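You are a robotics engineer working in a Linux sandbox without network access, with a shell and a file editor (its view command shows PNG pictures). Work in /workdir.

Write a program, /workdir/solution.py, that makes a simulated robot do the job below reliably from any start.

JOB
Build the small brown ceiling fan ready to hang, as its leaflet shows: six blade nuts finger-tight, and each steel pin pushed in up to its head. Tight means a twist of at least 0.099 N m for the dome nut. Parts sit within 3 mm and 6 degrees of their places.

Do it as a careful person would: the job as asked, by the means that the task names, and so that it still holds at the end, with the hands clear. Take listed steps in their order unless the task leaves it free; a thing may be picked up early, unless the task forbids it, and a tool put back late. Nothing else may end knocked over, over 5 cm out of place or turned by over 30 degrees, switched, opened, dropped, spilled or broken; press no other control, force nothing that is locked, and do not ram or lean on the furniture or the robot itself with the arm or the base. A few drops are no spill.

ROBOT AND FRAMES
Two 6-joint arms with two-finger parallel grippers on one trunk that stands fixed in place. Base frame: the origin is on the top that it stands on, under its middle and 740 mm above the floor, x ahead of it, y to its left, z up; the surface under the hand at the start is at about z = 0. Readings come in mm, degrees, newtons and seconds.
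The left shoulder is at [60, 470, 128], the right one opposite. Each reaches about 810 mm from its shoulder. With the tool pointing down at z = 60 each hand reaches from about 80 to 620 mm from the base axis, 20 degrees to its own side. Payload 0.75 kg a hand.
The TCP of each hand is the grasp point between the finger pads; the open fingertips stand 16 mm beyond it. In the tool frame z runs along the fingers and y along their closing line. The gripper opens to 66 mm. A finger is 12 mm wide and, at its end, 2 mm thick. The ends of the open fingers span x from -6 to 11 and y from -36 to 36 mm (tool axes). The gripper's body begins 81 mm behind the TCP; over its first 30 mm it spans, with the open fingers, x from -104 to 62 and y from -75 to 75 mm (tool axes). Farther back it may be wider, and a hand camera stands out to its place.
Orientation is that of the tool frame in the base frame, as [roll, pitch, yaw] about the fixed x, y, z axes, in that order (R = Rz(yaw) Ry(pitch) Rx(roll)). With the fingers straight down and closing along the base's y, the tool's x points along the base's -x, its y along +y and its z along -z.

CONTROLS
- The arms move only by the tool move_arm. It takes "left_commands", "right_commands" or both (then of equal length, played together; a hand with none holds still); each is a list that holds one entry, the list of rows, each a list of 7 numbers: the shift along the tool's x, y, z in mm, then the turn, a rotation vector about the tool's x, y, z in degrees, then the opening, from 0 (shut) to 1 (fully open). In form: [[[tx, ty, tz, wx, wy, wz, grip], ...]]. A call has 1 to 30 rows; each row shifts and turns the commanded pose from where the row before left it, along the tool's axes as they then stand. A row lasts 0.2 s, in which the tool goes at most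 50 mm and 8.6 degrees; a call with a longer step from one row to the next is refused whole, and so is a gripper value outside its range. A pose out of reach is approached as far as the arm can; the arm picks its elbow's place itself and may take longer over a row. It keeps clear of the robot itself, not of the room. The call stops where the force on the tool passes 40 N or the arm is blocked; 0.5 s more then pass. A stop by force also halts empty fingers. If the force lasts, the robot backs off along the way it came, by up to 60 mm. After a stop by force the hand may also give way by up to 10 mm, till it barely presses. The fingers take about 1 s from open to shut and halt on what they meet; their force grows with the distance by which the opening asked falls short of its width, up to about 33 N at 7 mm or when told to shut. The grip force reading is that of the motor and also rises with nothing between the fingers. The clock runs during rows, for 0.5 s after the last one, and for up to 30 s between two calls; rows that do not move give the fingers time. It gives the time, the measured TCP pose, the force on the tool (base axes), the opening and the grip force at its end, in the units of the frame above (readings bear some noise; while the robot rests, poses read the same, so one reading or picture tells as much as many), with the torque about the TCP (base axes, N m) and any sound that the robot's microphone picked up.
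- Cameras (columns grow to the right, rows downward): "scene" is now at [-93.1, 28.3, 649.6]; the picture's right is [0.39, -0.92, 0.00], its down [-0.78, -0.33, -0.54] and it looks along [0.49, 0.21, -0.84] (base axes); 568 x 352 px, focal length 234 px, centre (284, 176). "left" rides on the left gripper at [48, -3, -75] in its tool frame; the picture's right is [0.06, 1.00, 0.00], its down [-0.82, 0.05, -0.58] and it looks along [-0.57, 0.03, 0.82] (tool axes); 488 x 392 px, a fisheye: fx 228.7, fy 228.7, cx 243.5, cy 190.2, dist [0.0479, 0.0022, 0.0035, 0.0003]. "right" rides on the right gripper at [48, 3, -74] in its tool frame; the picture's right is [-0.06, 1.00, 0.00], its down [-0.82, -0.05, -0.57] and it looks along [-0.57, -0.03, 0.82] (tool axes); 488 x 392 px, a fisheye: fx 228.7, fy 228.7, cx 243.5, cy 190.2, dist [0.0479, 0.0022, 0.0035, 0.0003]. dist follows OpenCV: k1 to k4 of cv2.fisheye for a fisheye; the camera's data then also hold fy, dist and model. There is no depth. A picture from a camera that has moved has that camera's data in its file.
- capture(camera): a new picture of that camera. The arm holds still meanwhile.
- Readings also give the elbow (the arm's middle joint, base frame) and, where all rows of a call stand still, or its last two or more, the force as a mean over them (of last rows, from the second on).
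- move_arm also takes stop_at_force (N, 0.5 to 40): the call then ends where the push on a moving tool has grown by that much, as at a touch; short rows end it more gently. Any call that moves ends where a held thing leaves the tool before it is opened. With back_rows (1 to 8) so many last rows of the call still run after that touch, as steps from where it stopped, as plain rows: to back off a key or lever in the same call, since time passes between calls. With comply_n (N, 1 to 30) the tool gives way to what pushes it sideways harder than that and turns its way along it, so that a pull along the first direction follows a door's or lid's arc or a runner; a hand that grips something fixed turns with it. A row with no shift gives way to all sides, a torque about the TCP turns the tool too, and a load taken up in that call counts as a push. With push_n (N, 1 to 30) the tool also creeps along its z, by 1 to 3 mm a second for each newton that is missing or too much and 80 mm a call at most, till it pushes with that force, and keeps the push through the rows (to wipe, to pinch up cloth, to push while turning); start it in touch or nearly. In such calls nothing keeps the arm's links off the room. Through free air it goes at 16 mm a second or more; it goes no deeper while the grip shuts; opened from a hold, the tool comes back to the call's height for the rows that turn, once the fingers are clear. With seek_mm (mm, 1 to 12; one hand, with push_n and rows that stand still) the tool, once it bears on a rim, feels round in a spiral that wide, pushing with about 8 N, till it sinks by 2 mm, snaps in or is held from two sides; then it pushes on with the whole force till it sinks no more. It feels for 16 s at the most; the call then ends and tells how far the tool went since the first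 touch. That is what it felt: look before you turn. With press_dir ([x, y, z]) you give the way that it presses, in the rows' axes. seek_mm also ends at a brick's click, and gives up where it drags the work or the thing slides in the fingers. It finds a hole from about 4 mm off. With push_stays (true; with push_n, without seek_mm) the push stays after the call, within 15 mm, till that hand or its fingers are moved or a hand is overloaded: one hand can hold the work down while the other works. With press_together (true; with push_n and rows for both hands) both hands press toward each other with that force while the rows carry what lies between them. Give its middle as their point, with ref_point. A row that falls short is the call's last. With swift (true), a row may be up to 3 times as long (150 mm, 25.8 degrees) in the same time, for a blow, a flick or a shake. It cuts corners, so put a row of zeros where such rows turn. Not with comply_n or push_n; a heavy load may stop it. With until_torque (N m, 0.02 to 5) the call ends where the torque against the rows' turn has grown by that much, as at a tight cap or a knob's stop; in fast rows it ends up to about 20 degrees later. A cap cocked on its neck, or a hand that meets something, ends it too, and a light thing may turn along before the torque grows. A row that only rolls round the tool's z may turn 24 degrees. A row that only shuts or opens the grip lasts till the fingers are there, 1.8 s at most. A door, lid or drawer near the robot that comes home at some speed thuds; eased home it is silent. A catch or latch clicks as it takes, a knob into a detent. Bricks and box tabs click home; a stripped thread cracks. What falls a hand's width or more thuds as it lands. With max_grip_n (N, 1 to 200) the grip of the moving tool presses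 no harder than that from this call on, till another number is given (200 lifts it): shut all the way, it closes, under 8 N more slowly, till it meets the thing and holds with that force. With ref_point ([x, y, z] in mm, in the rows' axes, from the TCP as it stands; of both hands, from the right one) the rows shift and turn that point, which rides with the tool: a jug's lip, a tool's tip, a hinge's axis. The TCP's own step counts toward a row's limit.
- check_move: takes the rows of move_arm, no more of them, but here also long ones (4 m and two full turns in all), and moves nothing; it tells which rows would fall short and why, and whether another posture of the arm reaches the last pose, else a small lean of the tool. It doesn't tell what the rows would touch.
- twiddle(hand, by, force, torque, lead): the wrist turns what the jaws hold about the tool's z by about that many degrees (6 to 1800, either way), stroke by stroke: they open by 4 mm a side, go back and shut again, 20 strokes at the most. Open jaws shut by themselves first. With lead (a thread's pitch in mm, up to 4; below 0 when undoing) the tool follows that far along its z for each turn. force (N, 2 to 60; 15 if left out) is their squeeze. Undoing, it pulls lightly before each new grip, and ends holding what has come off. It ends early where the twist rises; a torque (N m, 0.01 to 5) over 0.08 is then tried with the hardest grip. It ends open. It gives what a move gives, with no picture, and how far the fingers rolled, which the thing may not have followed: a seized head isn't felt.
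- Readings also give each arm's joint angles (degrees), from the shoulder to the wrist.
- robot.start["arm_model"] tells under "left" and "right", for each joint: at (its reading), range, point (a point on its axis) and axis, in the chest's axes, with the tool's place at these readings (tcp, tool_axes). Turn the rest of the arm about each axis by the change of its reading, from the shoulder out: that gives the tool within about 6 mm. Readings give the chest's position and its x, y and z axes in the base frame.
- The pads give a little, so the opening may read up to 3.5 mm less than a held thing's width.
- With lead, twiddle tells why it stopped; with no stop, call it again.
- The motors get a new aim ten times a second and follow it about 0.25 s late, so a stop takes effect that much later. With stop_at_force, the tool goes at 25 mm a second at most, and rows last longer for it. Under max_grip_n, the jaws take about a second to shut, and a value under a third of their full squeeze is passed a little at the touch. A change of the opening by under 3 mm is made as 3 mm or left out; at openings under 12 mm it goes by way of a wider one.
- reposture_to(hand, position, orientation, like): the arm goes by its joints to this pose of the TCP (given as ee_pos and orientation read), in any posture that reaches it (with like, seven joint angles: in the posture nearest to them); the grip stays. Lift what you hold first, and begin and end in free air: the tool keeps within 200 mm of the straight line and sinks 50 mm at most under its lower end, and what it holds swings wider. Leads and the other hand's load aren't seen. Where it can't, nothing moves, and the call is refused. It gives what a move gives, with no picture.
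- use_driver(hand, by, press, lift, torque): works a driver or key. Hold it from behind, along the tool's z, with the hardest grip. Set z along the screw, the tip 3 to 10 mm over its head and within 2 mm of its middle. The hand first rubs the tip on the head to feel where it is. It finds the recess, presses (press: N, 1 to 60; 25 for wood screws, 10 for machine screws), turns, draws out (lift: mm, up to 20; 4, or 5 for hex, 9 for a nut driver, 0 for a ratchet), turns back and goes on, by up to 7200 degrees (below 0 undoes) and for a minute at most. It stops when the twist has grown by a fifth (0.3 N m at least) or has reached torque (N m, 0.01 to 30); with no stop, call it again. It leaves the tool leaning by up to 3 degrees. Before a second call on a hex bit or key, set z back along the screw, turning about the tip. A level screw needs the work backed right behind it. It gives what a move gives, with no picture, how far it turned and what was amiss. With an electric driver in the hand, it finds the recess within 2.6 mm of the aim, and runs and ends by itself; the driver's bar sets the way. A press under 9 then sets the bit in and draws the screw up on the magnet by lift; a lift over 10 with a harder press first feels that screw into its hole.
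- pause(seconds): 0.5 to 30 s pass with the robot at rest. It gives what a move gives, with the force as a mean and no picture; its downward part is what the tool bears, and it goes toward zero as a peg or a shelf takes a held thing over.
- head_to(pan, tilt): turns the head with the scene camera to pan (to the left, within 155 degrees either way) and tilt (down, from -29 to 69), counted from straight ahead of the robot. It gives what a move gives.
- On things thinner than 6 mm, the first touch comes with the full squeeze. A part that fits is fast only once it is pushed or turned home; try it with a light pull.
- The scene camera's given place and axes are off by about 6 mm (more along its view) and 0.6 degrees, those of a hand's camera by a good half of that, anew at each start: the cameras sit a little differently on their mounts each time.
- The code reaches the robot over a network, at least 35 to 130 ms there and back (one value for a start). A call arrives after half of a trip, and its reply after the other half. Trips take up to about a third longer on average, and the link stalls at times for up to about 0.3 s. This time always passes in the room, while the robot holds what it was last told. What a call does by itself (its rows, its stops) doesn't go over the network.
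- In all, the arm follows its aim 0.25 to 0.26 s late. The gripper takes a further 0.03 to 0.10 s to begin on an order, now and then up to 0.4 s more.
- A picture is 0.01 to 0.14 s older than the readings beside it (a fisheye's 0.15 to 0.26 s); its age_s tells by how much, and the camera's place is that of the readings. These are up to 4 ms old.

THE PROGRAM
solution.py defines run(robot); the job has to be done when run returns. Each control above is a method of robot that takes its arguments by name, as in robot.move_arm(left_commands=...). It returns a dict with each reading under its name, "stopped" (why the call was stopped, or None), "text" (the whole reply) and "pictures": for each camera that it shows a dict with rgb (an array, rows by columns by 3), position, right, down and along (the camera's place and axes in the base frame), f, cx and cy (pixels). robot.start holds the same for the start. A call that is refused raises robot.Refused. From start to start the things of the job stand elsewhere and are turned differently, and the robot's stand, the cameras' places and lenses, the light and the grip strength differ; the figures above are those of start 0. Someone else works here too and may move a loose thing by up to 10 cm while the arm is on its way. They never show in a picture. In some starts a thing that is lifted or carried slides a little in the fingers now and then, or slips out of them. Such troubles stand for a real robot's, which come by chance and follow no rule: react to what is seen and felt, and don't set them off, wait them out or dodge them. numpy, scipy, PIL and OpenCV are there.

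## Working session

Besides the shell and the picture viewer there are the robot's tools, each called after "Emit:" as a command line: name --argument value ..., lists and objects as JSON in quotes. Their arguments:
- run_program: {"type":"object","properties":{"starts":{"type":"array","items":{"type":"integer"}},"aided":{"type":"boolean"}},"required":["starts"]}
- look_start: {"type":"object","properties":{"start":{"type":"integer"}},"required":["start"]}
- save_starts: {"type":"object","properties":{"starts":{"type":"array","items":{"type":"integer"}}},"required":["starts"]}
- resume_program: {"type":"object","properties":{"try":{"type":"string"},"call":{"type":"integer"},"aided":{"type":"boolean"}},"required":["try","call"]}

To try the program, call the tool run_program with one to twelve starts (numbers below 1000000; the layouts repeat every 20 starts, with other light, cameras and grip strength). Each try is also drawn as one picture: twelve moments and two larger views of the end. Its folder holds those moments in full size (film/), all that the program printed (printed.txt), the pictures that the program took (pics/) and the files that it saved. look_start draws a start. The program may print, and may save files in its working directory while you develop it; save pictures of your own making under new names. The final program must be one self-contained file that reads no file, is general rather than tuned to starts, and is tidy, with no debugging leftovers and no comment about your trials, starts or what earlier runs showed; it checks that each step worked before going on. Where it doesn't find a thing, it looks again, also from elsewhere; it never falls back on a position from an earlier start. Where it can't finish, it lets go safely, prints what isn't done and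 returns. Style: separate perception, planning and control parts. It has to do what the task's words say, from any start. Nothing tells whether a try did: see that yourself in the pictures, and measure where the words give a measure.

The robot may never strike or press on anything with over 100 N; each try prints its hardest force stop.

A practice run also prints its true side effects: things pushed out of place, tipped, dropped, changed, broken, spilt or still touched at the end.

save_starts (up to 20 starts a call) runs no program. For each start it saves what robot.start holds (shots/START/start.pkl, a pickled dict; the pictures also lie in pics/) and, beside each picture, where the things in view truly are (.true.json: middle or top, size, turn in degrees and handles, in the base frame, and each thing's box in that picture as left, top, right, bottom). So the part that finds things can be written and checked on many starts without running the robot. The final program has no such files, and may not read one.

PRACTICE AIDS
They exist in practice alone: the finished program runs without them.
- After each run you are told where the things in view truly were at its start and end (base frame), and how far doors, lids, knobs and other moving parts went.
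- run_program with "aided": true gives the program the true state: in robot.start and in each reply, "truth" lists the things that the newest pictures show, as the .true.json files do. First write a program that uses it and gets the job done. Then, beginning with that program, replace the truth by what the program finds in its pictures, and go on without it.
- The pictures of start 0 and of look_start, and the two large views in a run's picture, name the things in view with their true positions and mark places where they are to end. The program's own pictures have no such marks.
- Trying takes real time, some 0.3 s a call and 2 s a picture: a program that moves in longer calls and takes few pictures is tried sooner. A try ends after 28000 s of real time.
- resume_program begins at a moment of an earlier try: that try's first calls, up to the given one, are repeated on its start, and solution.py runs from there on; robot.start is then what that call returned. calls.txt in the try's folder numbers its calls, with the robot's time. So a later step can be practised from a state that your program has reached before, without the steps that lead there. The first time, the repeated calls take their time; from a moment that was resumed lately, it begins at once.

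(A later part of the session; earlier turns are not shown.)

```bash
cd /workdir && wc -l src/*.py && cat tools/build.sh && cat dev/x_full.py && cat dev/harness.py
```

```text
   234 src/a_geometry.py
   180 src/b_parts.py
   328 src/c_vision.py
   189 src/d_chain.py
   198 src/e_scene.py
   176 src/f_planning.py
   271 src/g_grasps.py
   210 src/h_control.py
   191 src/i_survey.py
   313 src/j_handling.py
   532 src/k_job.py
  2822 total
#!/bin/bash
# build.sh [extra files]: concatenates src/*.py (+extras) into solution.py ; also dev/sol.py without extras
cd /workdir; cat src/*.py > dev/sol.py; cat src/*.py "$@" > solution.py

LIMIT = 3300
DROPS = {}
def _inject(job, drops):
    take0 = Assembly.take
    def take(self, arm, thing, stance):
        take0(self, arm, thing, stance)
        if not thing.fitted and thing.kind in drops and stance.grasp.mounts:
            drops.remove(thing.kind)
            tilt = {NUT: 35, SHACKLE: 35, CUP: 35, REEL: 0, PIN: 0, ROD: 0}.get(thing.kind, 0)
            for t in (tilt, -tilt, 0):
                goal = moved(arm.tool @ turn(y=t), (-22 * (thing.kind is ROD), 0, 12 * (t != 0)))
                q = arm.planner.posture(goal)
                if q is not None and arm.planner.gap(q, self.room.obstacles([thing]), arm.width, arm.hold.skin) > 0: break
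            arm.line(goal, touching=True); arm.open_to(arm.width + 14); self.robot.pause(seconds=1.5)
            print('DROPPED', thing.kind.name); raise Trouble('dropped on purpose')
    Assembly.take = take
def experiment(R, job):
    n = int(_os.getcwd().split('start')[-1])
    job = Assembly(R)
    if n not in DROPS:
        survey0 = Assembly.choose_berth
        Assembly.choose_berth = lambda s: (survey0(s), checkpoint(s, 'surveyed'))
        job.build()
    else:
        job.survey(); job.choose_berth(); checkpoint(job, 'surveyed')
        drops = list(DROPS[n]); _inject(job, drops)
        if NUT in drops:
            for joint, nuts in BLADE_JOINTS[:2]: job.fix_blade(joint, nuts)
        else:
            job.open_joints = []
            for joint in HANGER_JOINTS: job.persist(job.mount, joint, tries=5)
            job.persist(job.check_pins, HANGER_JOINTS[-3], HANGER_JOINTS[-1], tries=3)
    job.finish(); print('FINISHED'); truth(job, None, 60)


# ---------------- development harness (not part of the final program) ----------------
import pickle as _pk, time as _tm, os as _os, traceback as _tb
np.set_printoptions(precision=2, suppress=True, linewidth=200)
_G = globals()
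import builtins as _bi
_LOG = [None]
def print(*a, **k):
    k.pop('flush', None)
    _bi.print(*a, **k, file=_LOG[0], flush=True)
JOINTS = [j for joint, nuts in BLADE_JOINTS for j in (joint, *nuts)] + HANGER_JOINTS
class _P(_pk.Pickler):
    def persistent_id(s, o):
        if isinstance(o, Kind): return ('g', [k for k, v in _G.items() if v is o][0])
        if isinstance(o, type) and _G.get(o.__name__) is o and o.__module__ == Kind.__module__: return ('g', o.__name__)
        if isinstance(o, (Recorder, Replayer)): return ('robot', 0)
        if isinstance(o, Joint): return ('joint', JOINTS.index(o))
    def reducer_override(s, o):
        if not isinstance(o, type) and type(o).__module__ == Kind.__module__ and _G.get(type(o).__name__) is type(o):
            d = dict(o.__dict__)
            return object.__new__, (type(o),), d
        return NotImplemented
def _load(f, robot):
    class U(_pk.Unpickler):
        def persistent_load(s, p):
            if p[0] == 'lump': return [v for k, v in RESTS.items() if k.name == p[1]][0][p[2]][2][0]
            if p[0] == 'joint': return JOINTS[p[1]]
            return robot if p[0] == 'robot' else _G[p[1]]
    return U(open(f, 'rb')).load()
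def _strip(r):
    r = dict(r)
    if r.get('pictures'): r['pictures'] = {c: {k: v for k, v in p.items() if k != 'rgb'} for c, p in r['pictures'].items()}
    return r
class Recorder:
    live = True
    def __init__(s, robot, n=0):
        s.r, s.start, s.Refused, s.n, s.log, s.wall = robot, robot.start, robot.Refused, n, {}, {}
        s.log['start'] = robot.start; s.truth = robot.start.get('truth'); s.t = 0
    def __getattr__(s, name):
        def call(**k):
            t = _tm.time()
            try: r = getattr(s.r, name)(**k)
            except s.Refused as e:
                print('REFUSED', name, e); raise
            s.n += 1; s.log[s.n] = (name, k, _strip(r)); s.wall[name] = s.wall.get(name, 0) + _tm.time() - t
            s.truth = r.get('truth', s.truth); s.t = r.get('t', s.t)
            extra = [l for l in r.get('text', '').split('\n') if not (l.startswith('stops so far') or l.startswith(('t:', 'left_', 'right_', 'chest', 'head pan', 'truth', 'left joints allow', 'right joints allow')))]
            if extra and name != 'capture': print('   #%d %s:' % (s.n, name), ' | '.join(extra)[:600])
            return r
        return call
    def save(s): _pk.dump(s.log, open('log.pkl', 'wb'))
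class Replayer:
    live = False
    class Refused(Exception): pass
    def __init__(s, folder, n=0):
        s.f, s.n, s.log = folder, n, _pk.load(open(folder + '/log.pkl', 'rb')); s.start = s.log['start']; s.truth = None; s.t = 0; s.wall = {}
    def reply(s, n):
        r = dict(s.log[n][2])
        if r.get('pictures'):
            import glob
            caps = [k for k in s.log if k != 'start' and s.log[k][2].get('pictures')]
            files = [f for f in sorted(glob.glob(s.f + '/pics/*.png'), key=lambda f: int(f.split('/')[-1].split('_')[0])) if '/000_' not in f]
            f = files[len(files) - len(caps) + caps.index(n)]
            r['pictures'] = {c: {**p, 'rgb': cv2.imread(f)[..., ::-1].copy()} for c, p in r['pictures'].items()}
        return r
    def __getattr__(s, name):
        def call(**k):
            if s.n + 1 not in s.log or s.log[s.n + 1][0] != name: raise EOFError('replay diverges at %d: %s' % (s.n + 1, name))
            s.n += 1; r = s.reply(s.n); s.truth = r.get('truth', s.truth); s.t = r.get('t', s.t)
            return r
        return call
    def save(s): pass
def checkpoint(job, name):
    R = job.robot
    print('== %s  call %d  t %.0f  cpu %.0f  wall' % (name, R.n, R.t, _tm.process_time()), {k: round(v) for k, v in R.wall.items()}, flush=True)
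    if R.live: _P(open('ck_%03d.pkl' % R.n, 'wb')).dump(job); R.save()
    _sheets(R)
_fit0, _SHOTS, _ROBOT, TRACE = fit, [], [None], [True]
def fit(mesh, guesses, views, blockers=None, keep=2):
    import sys
    r = _fit0(mesh, guesses, views, blockers, keep)
    who = sys._getframe(1).f_code.co_name
    if who == 'fit_near_or_far': who = sys._getframe(2).f_code.co_name + ('+far' if keep == 3 else '')
    if TRACE[0] and len(views) == 1 and hasattr(views[0], 'shot') and who not in ('detect', 'sight_landmark'):
        v, n = views[0], _ROBOT[0].n if _ROBOT[0] else 0
        g = guesses[0][0]; tool = v.T @ inv(_MOUNT[0]); p = tool @ shift(0, 0, 12)
        d = difference(p, r.T @ inv(g) @ p)
        text = '%s s%.2f n%d c%.2f' % (who, r.support, r.count, r.contrast)
        print('   #%d %s  moved(tool axes) %s' % (n, text, d))
        if not _SHOTS or _SHOTS[-1][0] is not v.rgb: _SHOTS.append([v.rgb, n, [], []])
        o = Outline(v, mesh, r.T, np.zeros((0, 3, 3)) if blockers is None else blockers, 1500)
        _SHOTS[-1][2].append(v.project(apply(r.T, o.local))); _SHOTS[-1][3].append(text)
    return r
_MOUNT = [pose((48, -3, -75), Rotation.from_matrix(np.array([[0.06, 1, 0], [-0.82, 0.05, -0.58], [-0.57, 0.03, 0.82]]).T).as_matrix())]
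def _sheets(R, out='.'):
    while _SHOTS:
        part = _SHOTS[:12]; del _SHOTS[:12]; M = np.zeros((520 * -(-len(part) // 4), 2000, 3), np.uint8)
        for k, (rgb, n, pts, texts) in enumerate(part):
            s = 1.9; A = np.array([[-s, 0, 250 + s * 243], [0, -s, 260 + s * 125]])
            im = cv2.warpAffine(rgb[..., ::-1].copy(), A, (500, 520), flags=cv2.INTER_CUBIC)
            for j, (P, t) in enumerate(zip(pts, texts)):
                col = [(0, 255, 0), (255, 255, 0), (255, 0, 255), (0, 0, 255)][j % 4]
                for p in P @ A[:, :2].T + A[:, 2]: cv2.circle(im, tuple(p.round().astype(int)), 0, col, -1)
                cv2.putText(im, '#%d %s' % (n, t), (3, 14 + 15 * j), 0, .45, col)
            M[k // 4 * 520:k // 4 * 520 + 520, k % 4 * 500:k % 4 * 500 + 500] = im
        cv2.imwrite('%s/dbg_%03d.jpg' % (out, part[0][1]), M, [1, 92])
def truth(job, name=None, low=-99):
    T = job.robot.truth or []
    for t in T:
        if (name is None or name in t['name']) and (t['centre'][2] > low): print('     truth', t['name'], t['centre'], 'yaw', t['yaw'], 'tilt', t['tilt'])
def state(arm, text=''):
    r = arm.reply; s = arm.side
    print('   @%d %s tool %s width %.1f gripF %.1f F %s Tq %s bias %s' % (_ROBOT[0].n, text, arm.tool[:3, 3], arm.width, r[s + '_grip_force'], r[s + '_wrist_force'], r[s + '_torque'], arm.bias))
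_settle0 = Arm.settle
def _settle(self, *a, **k):
    n = _ROBOT[0].n if _ROBOT[0] else 0; r = _settle0(self, *a, **k)
    if _ROBOT[0]: print('   settle %d calls -> %.2f' % (_ROBOT[0].n - n, r))
    return r
Arm.settle = _settle
_follow0, _FOL = Arm.follow, []
def _follow(self, path, rest=1, touching=False, **k):
    q0 = self.q.copy(); r = _follow0(self, path, rest, touching, **k)
    if self.robot.live:
        h = self.hold; _FOL.append((self.side, _ROBOT[0].n, q0, np.array(path)[-1], self.q.copy(), self.aim.copy(), self.bias.copy(), touching, self.sure, h and h.thing.kind.name))
    return r
Arm.follow = _follow
RESUME, LIMIT = None, 900
_rock0 = Assembly.see_rocking
def _rock(self, view, bore, *a):
    r = _rock0(self, view, bore, *a); print('   rocking', difference(bore, r)); truth(self, 'shackle' if bore[2, 3] > 200 else 'rod', 60); return r
Assembly.see_rocking = _rock
def _upgrade(job):
    for t in job.room.things: t.confirmed = getattr(t, 'confirmed', False)
    for arm in (job.left, job.right):
        if not hasattr(arm, 'bias'): arm.carry(arm.hold); arm.sure = False
class Overtime(BaseException): pass
def _watchdog(seconds):
    import threading, ctypes, signal
    main = threading.get_ident()
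    def bark():
        _tm.sleep(seconds); ctypes.pythonapi.PyThreadState_SetAsyncExc(ctypes.c_ulong(main), ctypes.py_object(Overtime)); _tm.sleep(90); _os._exit(3)
    threading.Thread(target=bark, daemon=True).start()
def run(robot):
    _watchdog(LIMIT)
    R = _ROBOT[0] = Recorder(robot, RESUME[1] if RESUME else 0); _LOG[0] = open('log.txt', 'w')
    try:
        job = None
        if RESUME: job = _load('/workdir/runs/%s/ck_%03d.pkl' % RESUME, R); job.__class__ = Assembly; _upgrade(job)
        experiment(R, job)
    except (Exception, Overtime): print(_tb.format_exc()); _bi.print(_tb.format_exc()[-300:])
    finally: _sheets(R); R.save(); _pk.dump(_FOL, open('follow.pkl', 'wb')); print('maxrss', __import__('resource').getrusage(0).ru_maxrss // 1024, 'calls', R.n, 't', R.t, 'cpu', round(_tm.process_time()), {k: round(v) for k, v in R.wall.items()})
_detect0 = detect
def detect(kind, *a, **k):
    r = _detect0(kind, *a, **k)
    if _LOG[0]: print('detect', kind.name, ' '.join('(%d,%d)m%.2f' % (*apply(f.T, kind.middle)[:2], f.merit) for f in r))
    return r

def _name(a):
    if isinstance(a, Joint): return '%s#%d' % (a.kind.name, JOINTS.index(a))
    if isinstance(a, Thing): return '%s(%d,%d,%d)' % (a.kind.name, *a.middle)
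    if isinstance(a, Kind): return a.name
    if isinstance(a, Arm): return a.side
    if isinstance(a, Stance): return 'lean%d/h%d' % (angle_between(a.tool[:3, 2], -EZ), heading(-a.tool[:3, 0]))
    if isinstance(a, (bool, np.bool_)): return str(a)
    if isinstance(a, (int, float)): return '%.2f' % a
    if isinstance(a, np.ndarray) and a.ndim == 1: return str(a)
    if isinstance(a, tuple): return ' '.join(map(_name, a))
    return ''
def _trace(cls, name, after=None):
    f0 = getattr(cls, name)
    def f(self, *a, **k):
        if not _LOG[0]: return f0(self, *a, **k)
        print('> %s %s  @%d' % (name, _name(a), _ROBOT[0].n))
        r = f0(self, *a, **k)
        if _name(r): print('< %s %s' % (name, _name(r)))
        if after: after(self, *a)
        return r
    setattr(cls, name, f)
def _after_mount(job, joint):
    truth(job, joint.kind.name.split()[-1], 60); checkpoint(job, 'done ' + _name(joint))
def _after_take(job, arm, thing, stance):
    state(arm, 'held'); print('     hold', difference(PADS, arm.hold.T @ stance.grasp.T @ PADS)); truth(job, thing.kind.name.split()[-1], thing.middle[2] - 15)
for _n in 'put align insert insert_pin pinch press_home set_nut reseat inspect measure park search start_nut sight_nut run_down tighten turn_in confirm check_pins true_heading check_blade withdraw find_holes call_right_arm'.split(): _trace(Assembly, _n)
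_trace(Assembly, 'advance', lambda job, arm, *a: state(arm))
_trace(Assembly, 'take', _after_take); _trace(Assembly, 'mount', _after_mount); _trace(Assembly, 'screw_on', _after_mount)
```

```bash
cd /workdir && cat src/k_job.py
```

```text
# ======================================================================================
# The job: the leaflet's steps, each checked before the next
# ======================================================================================

STROKE, PITCH, NUT_OPENING, LIGHT_GRIP, FIRM_GRIP = 300.0, 1.25, 25.0, 6, 24
LEAST_TWIST, AIMED_TWIST = 0.135, 0.17
MAST = [Lump(drum((46, 95), (46, 230)), 100), Lump(drum((20, 230), (20, 335)), 100)]


class Fetching(Handling):
    """Gets parts into the left hand, and moves those aside that would be in the way or out of its reach."""

    def __init__(self, robot):
        super().__init__(robot)
        self.open_joints, self.berth = [joint for joint, _ in BLADE_JOINTS], []

    def persist(self, step, *arguments, tries=9):
        """Do a step, and after a trouble clear up and do it again."""
        for attempt in range(tries):
            try:
                self.find_lost()
                return step(*arguments)
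            except (Trouble, self.robot.Refused) as trouble:
                print(f"trouble: {trouble}")
                if attempt == tries - 1:
                    raise Trouble(str(trouble))
                if isinstance(trouble, Missing):
                    self.forget(trouble.thing)
                for arm in (self.left, self.right):
                    if not arm.at_home:
                        self.withdraw(arm)

    def find_lost(self):
        while self.lost:
            thing = self.lost.pop()
            self.search(thing.kind, thing.middle)
            self.go_home(self.right)

    def shadow(self, joints, droops=(0, 10)):
        """The lumps that blades will fill, level or drooping, with some room round them."""
        poses = [self.motor.T @ joint.seat @ shift(2, y) @ turn(y=droop)
                 for joint in joints for y in (-3, 3) for droop in droops]
        return [(lump, T) for T in poses for lump in BLADE.lumps]

    def outlook(self, kind, joints):
        """What may stand in the hand's way by the time a part is wanted: some blades, and the parts on the rod."""
        mast = [(lump, self.motor.T) for lump in MAST if kind not in (BLADE, NUT, ROD)]
        return mast + (self.shadow(joints, [0]) if kind is not BLADE else [])

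    def plan(self, arm, thing, ends):
        start = Place(thing.T, thing.kind.period)
        return plan_transfer(arm.planner, thing.kind, start, ends, self.room.obstacles([thing]), arm.q)

    def holds(self, thing, obstacles):
        """Pairs of an arm and a stance in which it can take a part."""
        return ((arm, s) for arm in (self.left, self.right) for s in ways_to_take(arm.planner, thing, obstacles, arm.q))

    def handy(self, kind, spot, obstacles):
        """Whether the left hand could take a part from a spot in a good grasp for mounting it."""
        grasps = [grasp for grasp in GRASPS[kind] if grasp.mounts and grasp.cost < 0.4]
        return any(stances_at(self.left.planner, kind, [Place(spot.T, kind.period)], obstacles, self.left.q, grasps))

    def choose_berth(self):
        """Pick the spot at which the right hand can lay a blade down for the left one."""
        room, fan = self.room, self.shadow(self.open_joints)
        lumps = room.fixtures + room.boards + room.holders + lumps_of([self.motor]) + fan
        right, obstacles, self.berth = self.right, Obstacles(lumps), room.fixtures
        for spot in itertools.islice(free_spots(BLADE, np.eye(4), lumps, self.motor.T[:3, 3] * (0.5, 0, 0)), 30):
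            if (best_stance(right.planner, BLADE, [spot], GRASPS[BLADE][0], obstacles, right.q)
                    and self.handy(BLADE, spot, obstacles)):
                self.berth = [(lump, spot.T) for lump in BLADE.lumps]
                return

    def move_to(self, thing, holds, spots):
        """Take a part to the first of the spots that one of the holds allows. Tells whether there was one."""
        obstacles = self.room.obstacles([thing])
        for spot in spots if holds else ():
            options = [(first.cost + last.cost + 2 * (arm is self.right), arm) for arm, first in holds
                       for last in stances_at(arm.planner, thing.kind, [spot], obstacles, arm.q, [first.grasp])]
            if options:
                self.relocate(min(options, key=lambda option: option[0])[1], thing, spot)
                return True
        return False

    def park(self, thing, depth=0):
        """Move a part to a free spot from which the left arm can take it, and stand it up if it has fallen.

        A fallen part may have to be turned round as it lies first, or what keeps the hands off it moved away.
        """
        room, kind, arm = self.room, thing.kind, self.left
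        holds = list(self.holds(thing, room.obstacles([thing])))
        lumps = self.taken_room(thing) + lumps_of([thing] if kind is not BLADE else [])
        later = room.obstacles([thing], self.outlook(kind, self.open_joints))
        best, *fallen = bare_rests(kind)

        def handy_spots():
            spots = itertools.islice(free_spots(kind, best, lumps, thing.T[:3, 3]), 40)
            return (spot for spot in spots if self.handy(kind, spot, later))

        if self.move_to(thing, holds, handy_spots()):
            return
        if holds and fallen and tilt_of(thing.T) > 30:
            grasps = [s.grasp for s in stances_at(arm.planner, kind, list(handy_spots()), later, arm.q)]
            rest = min(fallen, key=lambda T: np.abs(np.abs(T[2, :3]) - np.abs(thing.T[2, :3])).sum())
            spots = itertools.islice(free_spots(kind, rest, lumps, thing.T[:3, 3]), 250)
            if self.move_to(thing, holds, (spot for spot in spots
                                           if any(stances_at(arm.planner, kind, [spot], later, arm.q, grasps)))):
                return
        others = sorted((t for t in room.loose() if t is not thing), key=lambda t: distance(t.T, thing.T))
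        for rank, other in enumerate(others if depth < 2 else []):
            if holds:
                hinders = kind is BLADE and other.kind is not BLADE and Obstacles(self.berth).gap_to(other) < 12
            else:
                hinders = rank < 5 and any(self.holds(thing, room.obstacles([thing, other])))
            if hinders:
                return self.park(other, depth + 1)
        self.shove(thing)

    def shove(self, thing):
        """Push a part that no grasp helps with into the open, and look where it has got to."""
        for arm in (self.left, self.right):
            plan = plan_shove(arm.planner, thing, self.room.obstacles([thing]))
            if plan:
                break
        else:
            raise Trouble(f"no way to move the {thing.kind.name} aside")
        tool, way = plan
        if arm is self.right:
            self.call_right_arm()
        arm.open_to(0)
        self.go_to(arm, tool @ shift(z=-APPROACH))
        arm.line(tool, 6)
        arm.line(moved(tool, way), 4, touching=True, stop_at_force=12)
        thing.T = moved(thing.T, 0.9 * (arm.tool - tool)[:3, 3] * (1, 1, 0))
        arm.line(arm.tool @ shift(z=-APPROACH), 8, touching=True)
        self.forget(thing)
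        self.find_lost()

    def taken_room(self, thing):
        """The lumps among which a part has to be laid down. The berth is kept for blades that are out of reach."""
        room = self.room
        berth = self.berth if thing.kind is not BLADE and room.loose(BLADE) else []
        return (room.fixtures + room.boards + room.holders + lumps_of(room.others(thing))
                + self.shadow(self.open_joints) + berth)

    def relocate(self, arm, thing, spot):
        if arm is self.right:
            self.call_right_arm()
        plan = self.plan(arm, thing, [spot])
        if not plan:
            raise Trouble(f"no way to move the {thing.kind.name} aside")
        self.take(arm, thing, plan[0])
        self.put(arm, plan[1])
        self.go_home(self.right)

    def put_down(self, arm):
        """Lay whatever a hand holds on a free spot."""
        room, thing = self.room, arm.hold.thing
        lumps, obstacles = self.taken_room(thing), room.obstacles([thing])
        for rest in bare_rests(thing.kind):
            for spot in itertools.islice(free_spots(thing.kind, rest, lumps, thing.T[:3, 3]), 60):
                stance = best_stance(arm.planner, thing.kind, [spot], arm.hold.grasp, obstacles, arm.q)
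                if stance:
                    return self.put(arm, stance)
        raise Trouble(f"no room to put the {thing.kind.name} down")

    def empty_hands(self):
        for arm in (self.right, self.left):
            if arm.hold:
                self.put_down(arm)
            self.go_home(self.right)

    def clear_for(self, joint):
        """Move aside what a blade would cover."""
        self.empty_hands()
        room, shadow = self.room, Obstacles(self.shadow([joint]))

        def covered(thing):
            gap = shadow.gap_to(thing)
            later = room.obstacles(room.loose(), self.outlook(thing.kind, [joint]))
            return gap < 8 or gap < 120 and not any(ways_to_take(self.left.planner, thing, later, self.left.q))

        for _ in range(len(room.things)):
            thing = next((t for t in room.loose() if t.kind is not BLADE and covered(t)), None)
            if not thing:
                return
            self.park(thing)

    def fetch(self, joint, host):
        """Take a part for a joint. Gives its seat in the host's frame, turned as the hand can best reach it."""
        arm, kind, ends = self.left, joint.kind, [joint.place(host)]

        def turned_seat(stance):
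            return joint.seat @ pose(R=(inv(ends[0].T) @ stance.T)[:3, :3])

        if arm.hold and arm.hold.thing.kind is kind and arm.hold.mounts:
            stance = best_stance(arm.planner, kind, ends, arm.hold.grasp, self.room.obstacles([arm.hold.thing]), arm.q)
            if stance:
                return turned_seat(stance)
        self.empty_hands()
        for _ in range(5):
            things = self.room.loose(kind) or self.search(kind)
            if not things:
                raise Trouble(f"no {kind.name} is to be found")
            covered = Obstacles(self.shadow(self.open_joints) or self.room.fixtures)
            things.sort(key=lambda t: covered.gap_to(t) if kind is NUT else np.linalg.norm(t.middle - arm.chain.shoulder))
            for thing in things:
                if kind is ROD and tilt_of(thing.T) < 10:
                    self.find_holes(thing)
                plan = self.plan(arm, thing, ends)
                if plan:
                    self.take(arm, thing, plan[0])
                    return turned_seat(plan[1])
            self.park(things[0])
        raise Trouble(f"no way to fetch the {kind.name}")

    def find_holes(self, rod):
        """Look at the standing rod from several sides to tell which way its cross holes run."""
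        views = [self.look_at(self.left, apply(rod.T, (0, 0, 60)), 150, ranked(yaw, 45)) for yaw in (-125, -65)]
        rod.T = drilled(rod.T, ROD_BORES, [view for view in views if view], range(0, 180, 2))


class Assembly(Fetching):
    """Builds the fan."""

    def __init__(self, robot):
        super().__init__(robot)
        self.seated, self.done, self.friction = {}, [], [0.065]

    def host_of(self, joint):
        return next(t for t in self.room.things if t.fitted and t.kind is joint.host)

    def seat(self, joint, thing, proud=0.0):
        """Count a part as one of the fan's."""
        host, A = self.host_of(joint), carried(inv(joint.seat))
        thing.T = host.T @ moved(joint.seat, proud * joint.way)
        thing.fitted, thing.play = True, joint.play + A @ host.play @ A.T
        self.seated[joint] = thing

    def measure(self, joint, view, seen):
        """Where a part sits, from its seat on the host as seen and in the seat's axes; None if it does not show."""
        thing, seat, way = self.seated[joint], seen @ joint.seat, joint.seat[:3, :3].T @ joint.way
        near, far = (joint.play + np.diag(np.r_[s * way, 0, 0, spin * (joint.period == 180)] ** 2)
                     for s, spin in ((1.5, 2), (8, 12)))
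        guess = seat @ inv(self.host_of(joint).T @ joint.seat) @ thing.T
        found = fit_near_or_far(thing.kind.mesh, guess, near, far, view, blockers_of(self.room.others(thing)))
        return difference(seat, found.T) if convincing(found, thing.kind) else None

    def inspect(self, joint):
        """Measure a part, from further sides if need be. One that shows from none counts as missing."""
        arm, host = self.left, self.host_of(joint)
        for side in (joint.side, (-40, 45), (-100, 30)):
            target = apply(host.T @ joint.seat, (0, 0, 12))
            view = self.look_at(arm, target, 130, ranked(*side)) if side else arm.look()
            off = view and self.measure(joint, view, self.see_host(host, view))
            if off is not None:
                return off
        raise Missing(self.seated.pop(joint))

    def reseat(self, joint, off, short=-2.5):
        """Take hold of a part that sits proud or turned, and bring it that near to its seat."""
        arm, thing, host = self.left, self.seated[joint], self.host_of(joint)
        thing.T = nudged(host.T @ joint.seat, off)
        place, obstacles = joint.place(host, 3), self.room.obstacles([thing])
        place.T = thing.T
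        stances = [best_stance(arm.planner, thing.kind, [place], grasp, obstacles, arm.q, carrying=False)
                   for grasp in GRASPS[thing.kind] if grasp.mounts]
        if not any(stances):
            raise Trouble(f"the {thing.kind.name} cannot be reached to set it right")
        stance = min(filter(None, stances), key=lambda s: s.cost + s.grasp.cost)
        goal = host.T @ joint.seat @ inv(thing.T) @ stance.T
        self.take(arm, thing, stance)
        try:
            arm.line(pose(thing.T[:3, 3], goal[:3, :3]) @ inv(arm.hold.T), 3, touching=True)
            self.advance(arm, goal, unit(place.way), short)
        finally:
            self.let_go(arm)
            self.seat(joint, thing, max(short, 0))

    def bring(self, joint):
        """Fetch a part and put it on. One that slips from the fingers on the way in may have dropped into place."""
        arm, host = self.left, self.host_of(joint)
        seat = self.fetch(joint, host)
        thing = arm.hold.thing
        try:
            (self.insert_pin if joint.kind is PIN else self.insert)(arm, joint, host, seat)
        except Missing:
            if np.linalg.norm((thing.T - host.T @ seat)[:3, 3]) > joint.depth + 1:
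                raise
        self.let_go(arm)
        self.seat(joint, thing, joint.depth - PIN_INSIDE if joint.kind is PIN else 0)

    def set_right(self, joint):
        for _ in range(4):
            off = self.inspect(joint)
            proud = joint.seat[:3, :3] @ off[:3] @ joint.way
            if proud < {BLADE: 5.5, REEL: 3.5}.get(joint.kind, 2.5) and (joint.period != 180 or abs(off[5]) < 6):
                return
            self.reseat(joint, off)
        raise Trouble(f"the {joint.kind.name} does not sit in its place")

    def pinch(self, bore, attitude, edge):
        """Close the fingertips on a pin's head and on the far side of its host. Gives the opening that is left.

        The far finger stays where it is and backs the host, so the fan is not pushed over.
        """
        arm = self.left
        tool = pinching(bore, attitude, edge, PINCH_WIDE)
        arm.line(tool @ shift(z=-8), 8)
        arm.settle(tool @ shift(z=-8), FINGERTIP * EZ, -tool[:3, 2], 1.0)
        arm.line(tool, 3)
        arm.settle(tool, FINGERTIP * EZ, bore[:3, 1], 0.7, slack=0.5)
        for width in np.arange(FULL_OPENING - 7, PINCHED - 5, -5):
            arm.grip = width / FULL_OPENING
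            arm.line(pinching(bore, attitude, edge, max(width - 2, PINCHED)), 3, touching=True, max_grip_n=200)
            if arm.width > width + 2.5:
                break
        width = arm.open_to(arm.width - 6)
        arm.open_to(width + 18)
        arm.line(arm.tool @ shift(z=-APPROACH), 8)
        return width

    def press_home(self, joint):
        """Pinch a pin in. The fingertips must take its head but let its point pass, which the opening shows."""
        arm, pin, host = self.left, self.seated[joint], self.host_of(joint)
        height, edge = shift(z=joint.seat[2, 3]), PINCH_EDGE
        for _ in range(5):
            attitude = pinch_attitude(arm.planner, host.T @ height, self.room.obstacles([pin]))
            arm.grip = 1.0
            self.go_to(arm, pinching(host.T @ height, attitude, edge + APPROACH, PINCH_WIDE))
            view = arm.look()
            seen = self.see_host(host, view)
            off = self.measure(joint, view, seen)
            if off is not None and -off[2] > 21:
                self.reseat(joint, off, 10)
                continue
            bore = pose((seen @ height)[:3, 3], host.T[:3, :3])
            if off is not None:
                head = apply(inv(bore) @ seen @ joint.seat, off[:3])
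                bore = bore @ turn(z=np.clip(heading(head) - 90, -15, 15))
            width = self.pinch(bore, attitude, edge)
            if PINCHED - 3.5 < width < PINCHED + 1.1:
                return self.seat(joint, pin)
            if width < PINCHED and off is None:
                self.inspect(joint)
            edge += 2 * np.sign(width - PINCHED)
        raise Trouble("the pin does not go in up to its head")

    def mount(self, joint):
        if joint not in self.seated:
            self.bring(joint)
        (self.press_home if joint.kind is PIN else self.set_right)(joint)

    def set_nut(self, joint, goal):
        """Lower the held nut onto its stud, anew where the hand has strayed on the way down."""
        arm = self.left
        for _ in range(4):
            self.poise(arm, goal, (joint.depth + 2.5) * EZ, joint.tip, 0.55)
            self.advance(arm, goal, EZ, joint.depth - 4.5)
            if np.linalg.norm((arm.hold.thing.T - goal)[:2, 3]) < 1.2:
                return

    def turn_in(self, joint):
        """Give the held nut a first turn, seen from two opposite sides. Gives its place from its seat."""
        arm, nut, views = self.left, self.left.hold.thing, []
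        for angle in (STROKE - 180, 180):
            arm.roll(angle, rest=1)
            view = arm.look()
            self.see_held(arm, view)
            to_motor = inv(self.see_fan(view))
            view.T = to_motor @ view.T
            views.append(view)
        blockers = apply(inv(self.motor.T), blockers_of(self.room.others(nut)))
        found = fit(NUT.mesh, [on_table(to_motor @ nut.T, 1.2, 2, 1.5, 1.5)], views, blockers)
        return (found.T - joint.seat)[:3, 3]

    def start_nut(self, joint):
        """Set a nut on its stud with the wrist wound back, and see that it takes to the thread."""
        arm, motor = self.left, self.motor
        seat = self.fetch(joint, motor)
        nut = arm.hold.thing
        seat = seat @ turn(z=arm.chain.solve(motor.T @ seat @ inv(arm.hold.T))[5] + STROKE / 2)
        for attempt in range(4):
            arm.open_to(0, max_grip_n=FIRM_GRIP)
            goal = self.align(arm, joint, motor, seat) @ seat
            self.set_nut(joint, goal)
            off = self.turn_in(joint)
            if off[2] < joint.depth - 0.8 + 0.2 * attempt and np.linalg.norm(off[:2]) < 1.3 + 0.15 * attempt:
                arm.carry(None)
                self.seat(joint, nut, joint.depth - 3)
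                return arm.relax()
            arm.roll(-STROKE - 15)
            self.back_off(arm, joint, goal, EZ)
        arm.hold.mounts = False
        raise Trouble("the nut does not take to its stud")

    def sight_nut(self, joint):
        """Look at a nut from between the open fingers. Gives its seat, turned as the nut is, and its height over it."""
        arm, nut = self.left, self.seated[joint]
        over = pose(nut.T[:3, 3] + (FINGERTIP + 8) * EZ, pointing())
        if distance(arm.tool, over) > 15:
            over = over @ turn(z=-STROKE / 2 - arm.chain.solve(over)[5])
            arm.grip = NUT_OPENING / FULL_OPENING
            self.go_to(arm, moved(over, APPROACH * EZ))
            arm.line(moved(over, 6 * EZ), 8)
        arm.roll(-STROKE / 2 - arm.q[5], NUT_OPENING, rest=1)
        view = arm.look()
        seat = self.see_fan(view) @ joint.seat
        height = (nut.T - self.motor.T @ joint.seat)[2, 3]
        guesses = [on_table(moved(seat, height * EZ) @ turn(z=yaw), 0.5, 6, 2.0, 0.5) for yaw in range(0, 60, 15)]
        found = fit(NUT.mesh, guesses, [view], blockers_of(self.room.others(nut)))
        if not convincing(found, NUT) or found.contrast < 0.25:
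            raise Missing(self.seated.pop(joint))
        height = max(0.0, (found.T - seat)[2, 3])
        nut.T = moved(self.motor.T @ joint.seat, height * EZ)
        return pose((*found.T[:2, 3], seat[2, 3]), level(found.T)[:3, :3]), height

    def close_in(self, seat, tips, pad):
        """Bring the open fingers beside a nut's flats, with their tips that high over the seat."""
        arm = self.left
        yaw = heading(-arm.tool[:3, 0])
        yaw += wrap(heading(seat[:3, 0]) - yaw, NUT.period) if pad else 0
        tool = pose(apply(seat, tips * EZ), pointing(yaw)) @ shift(-pad, 0, -FINGERTIP)
        if pad:
            arm.line(moved(tool, 2.5 * EZ), 3)
        arm.settle(tool, FINGERTIP * EZ, EZ, 0.7, slack=0.3)
        arm.relax()

    def run_down(self, joint, seat, height):
        """Give a nut some long, light strokes. Tells whether it has met the blade."""
        arm, nut = self.left, self.seated[joint]
        self.close_in(seat, max(height + 1.7, 4.9), 0)
        for stroke in range(3):
            if stroke:
                arm.roll(-STROKE / 2 - arm.q[5], NUT_OPENING - 4)
                self.friction.append(-arm.twist)
            pace = dict(rate=24, until_torque=0.08) if height > 3 else dict(rate=12, until_torque=0.04)
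            stopped = arm.roll(STROKE / 2 - arm.q[5], 0, max_grip_n=LIGHT_GRIP, **pace)
            height = max(0.0, height - PITCH * (arm.q[5] + STROKE / 2) / 360)
            nut.T = moved(self.motor.T @ joint.seat, height * EZ)
            if stopped:
                return True
        return False

    def tighten(self, joint, seat):
        """Grip a nut hard and turn it in small steps. Tells whether it became tight."""
        arm, nut = self.left, self.seated[joint]
        self.close_in(seat, 2.8, 4)
        width, twists = arm.open_to(0, max_grip_n=200), [0.0, 0.0]
        for _ in range(18):
            arm.roll(2.5, rest=2)
            twists.append(arm.twist - np.median(self.friction))
            width = min(width, arm.width)
            if np.mean(twists[-3:]) > AIMED_TWIST or arm.width > width + 0.7:
                break
        nut.T = pose((self.motor.T @ joint.seat)[:3, 3], level(arm.tool)[:3, :3])
        arm.relax()
        arm.open_to(NUT_OPENING)
        return np.convolve(twists, np.ones(3) / 3, "valid").max() > LEAST_TWIST

    def screw_on(self, joint):
        if joint not in self.seated:
            self.start_nut(joint)
        arm, met = self.left, self.seated[joint].firm
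        for _ in range(12):
            seat, height = self.sight_nut(joint)
            if met and height < 3 and self.tighten(joint, seat):
                self.seated[joint].firm = True
                return arm.line(moved(arm.tool, APPROACH * EZ), 9)
            met = self.run_down(joint, seat, height)
        raise Trouble("the nut does not become tight")

    def check_blade(self, joint):
        """See that a blade lies level under its nuts."""
        blade, seat = self.seated[joint], self.motor.T @ joint.seat
        view = self.look_at(self.left, apply(seat, (60, 0, 0)), 220, ranked(heading(seat[:3, 0]) + 90, 15))
        seen = self.see_fan(view) @ joint.seat
        found = fit(BLADE.mesh, [(seen, joint.play)], [view], blockers_of(self.room.others(blade)))
        off = difference(seen, found.T)
        if not convincing(found, BLADE) or np.linalg.norm(off[3:]) > 5:
            raise Trouble("the blade does not lie level")
        blade.T, blade.firm = nudged(self.motor.T @ joint.seat, off), True

    def fix_blade(self, joint, nuts):
        self.persist(self.clear_for, joint)
        self.persist(self.mount, joint)
        self.open_joints.remove(joint)
        blade = self.seated[joint]
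        blade.T = blade.T @ shift(x=14) @ turn(y=9) @ shift(x=-14)
        for nut in nuts + nuts[:1]:
            self.persist(self.screw_on, nut)
            self.seat(joint, blade)
        self.persist(self.check_blade, joint)
        self.done += [joint, *nuts]

    def check_pins(self, first, second):
        """Work on one of the shackle's pins may have eased the other out. Press each again while it stands proud."""
        self.mount(first)
        for joint in (second, first) * 2:
            if -self.inspect(joint)[2] < 1.2:
                return
            self.mount(joint)

    def build(self):
        self.persist(self.survey, tries=3)
        self.choose_berth()
        for joint, nuts in BLADE_JOINTS:
            self.fix_blade(joint, nuts)
        for joint in HANGER_JOINTS:
            self.persist(self.mount, joint)
            self.done.append(joint)
        self.persist(self.check_pins, HANGER_JOINTS[-3], HANGER_JOINTS[-1], tries=3)

    def finish(self):
        """Leave the hands empty and clear of the work."""
        for step in (self.empty_hands, lambda: self.go_home(self.left)):
            try:
                self.persist(step, tries=2)
            except Trouble as trouble:
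                print(f"could not clear the hands: {trouble}")


def run(robot):
    job = Assembly(robot)
    try:
        job.build()
    except Trouble as trouble:
        joints = [j for joint, nuts in BLADE_JOINTS for j in (joint, *nuts)] + HANGER_JOINTS
        print(f"Stopped, as {trouble}. Not done:", ", ".join(j.kind.name for j in joints if j not in job.done))
    job.finish()
```

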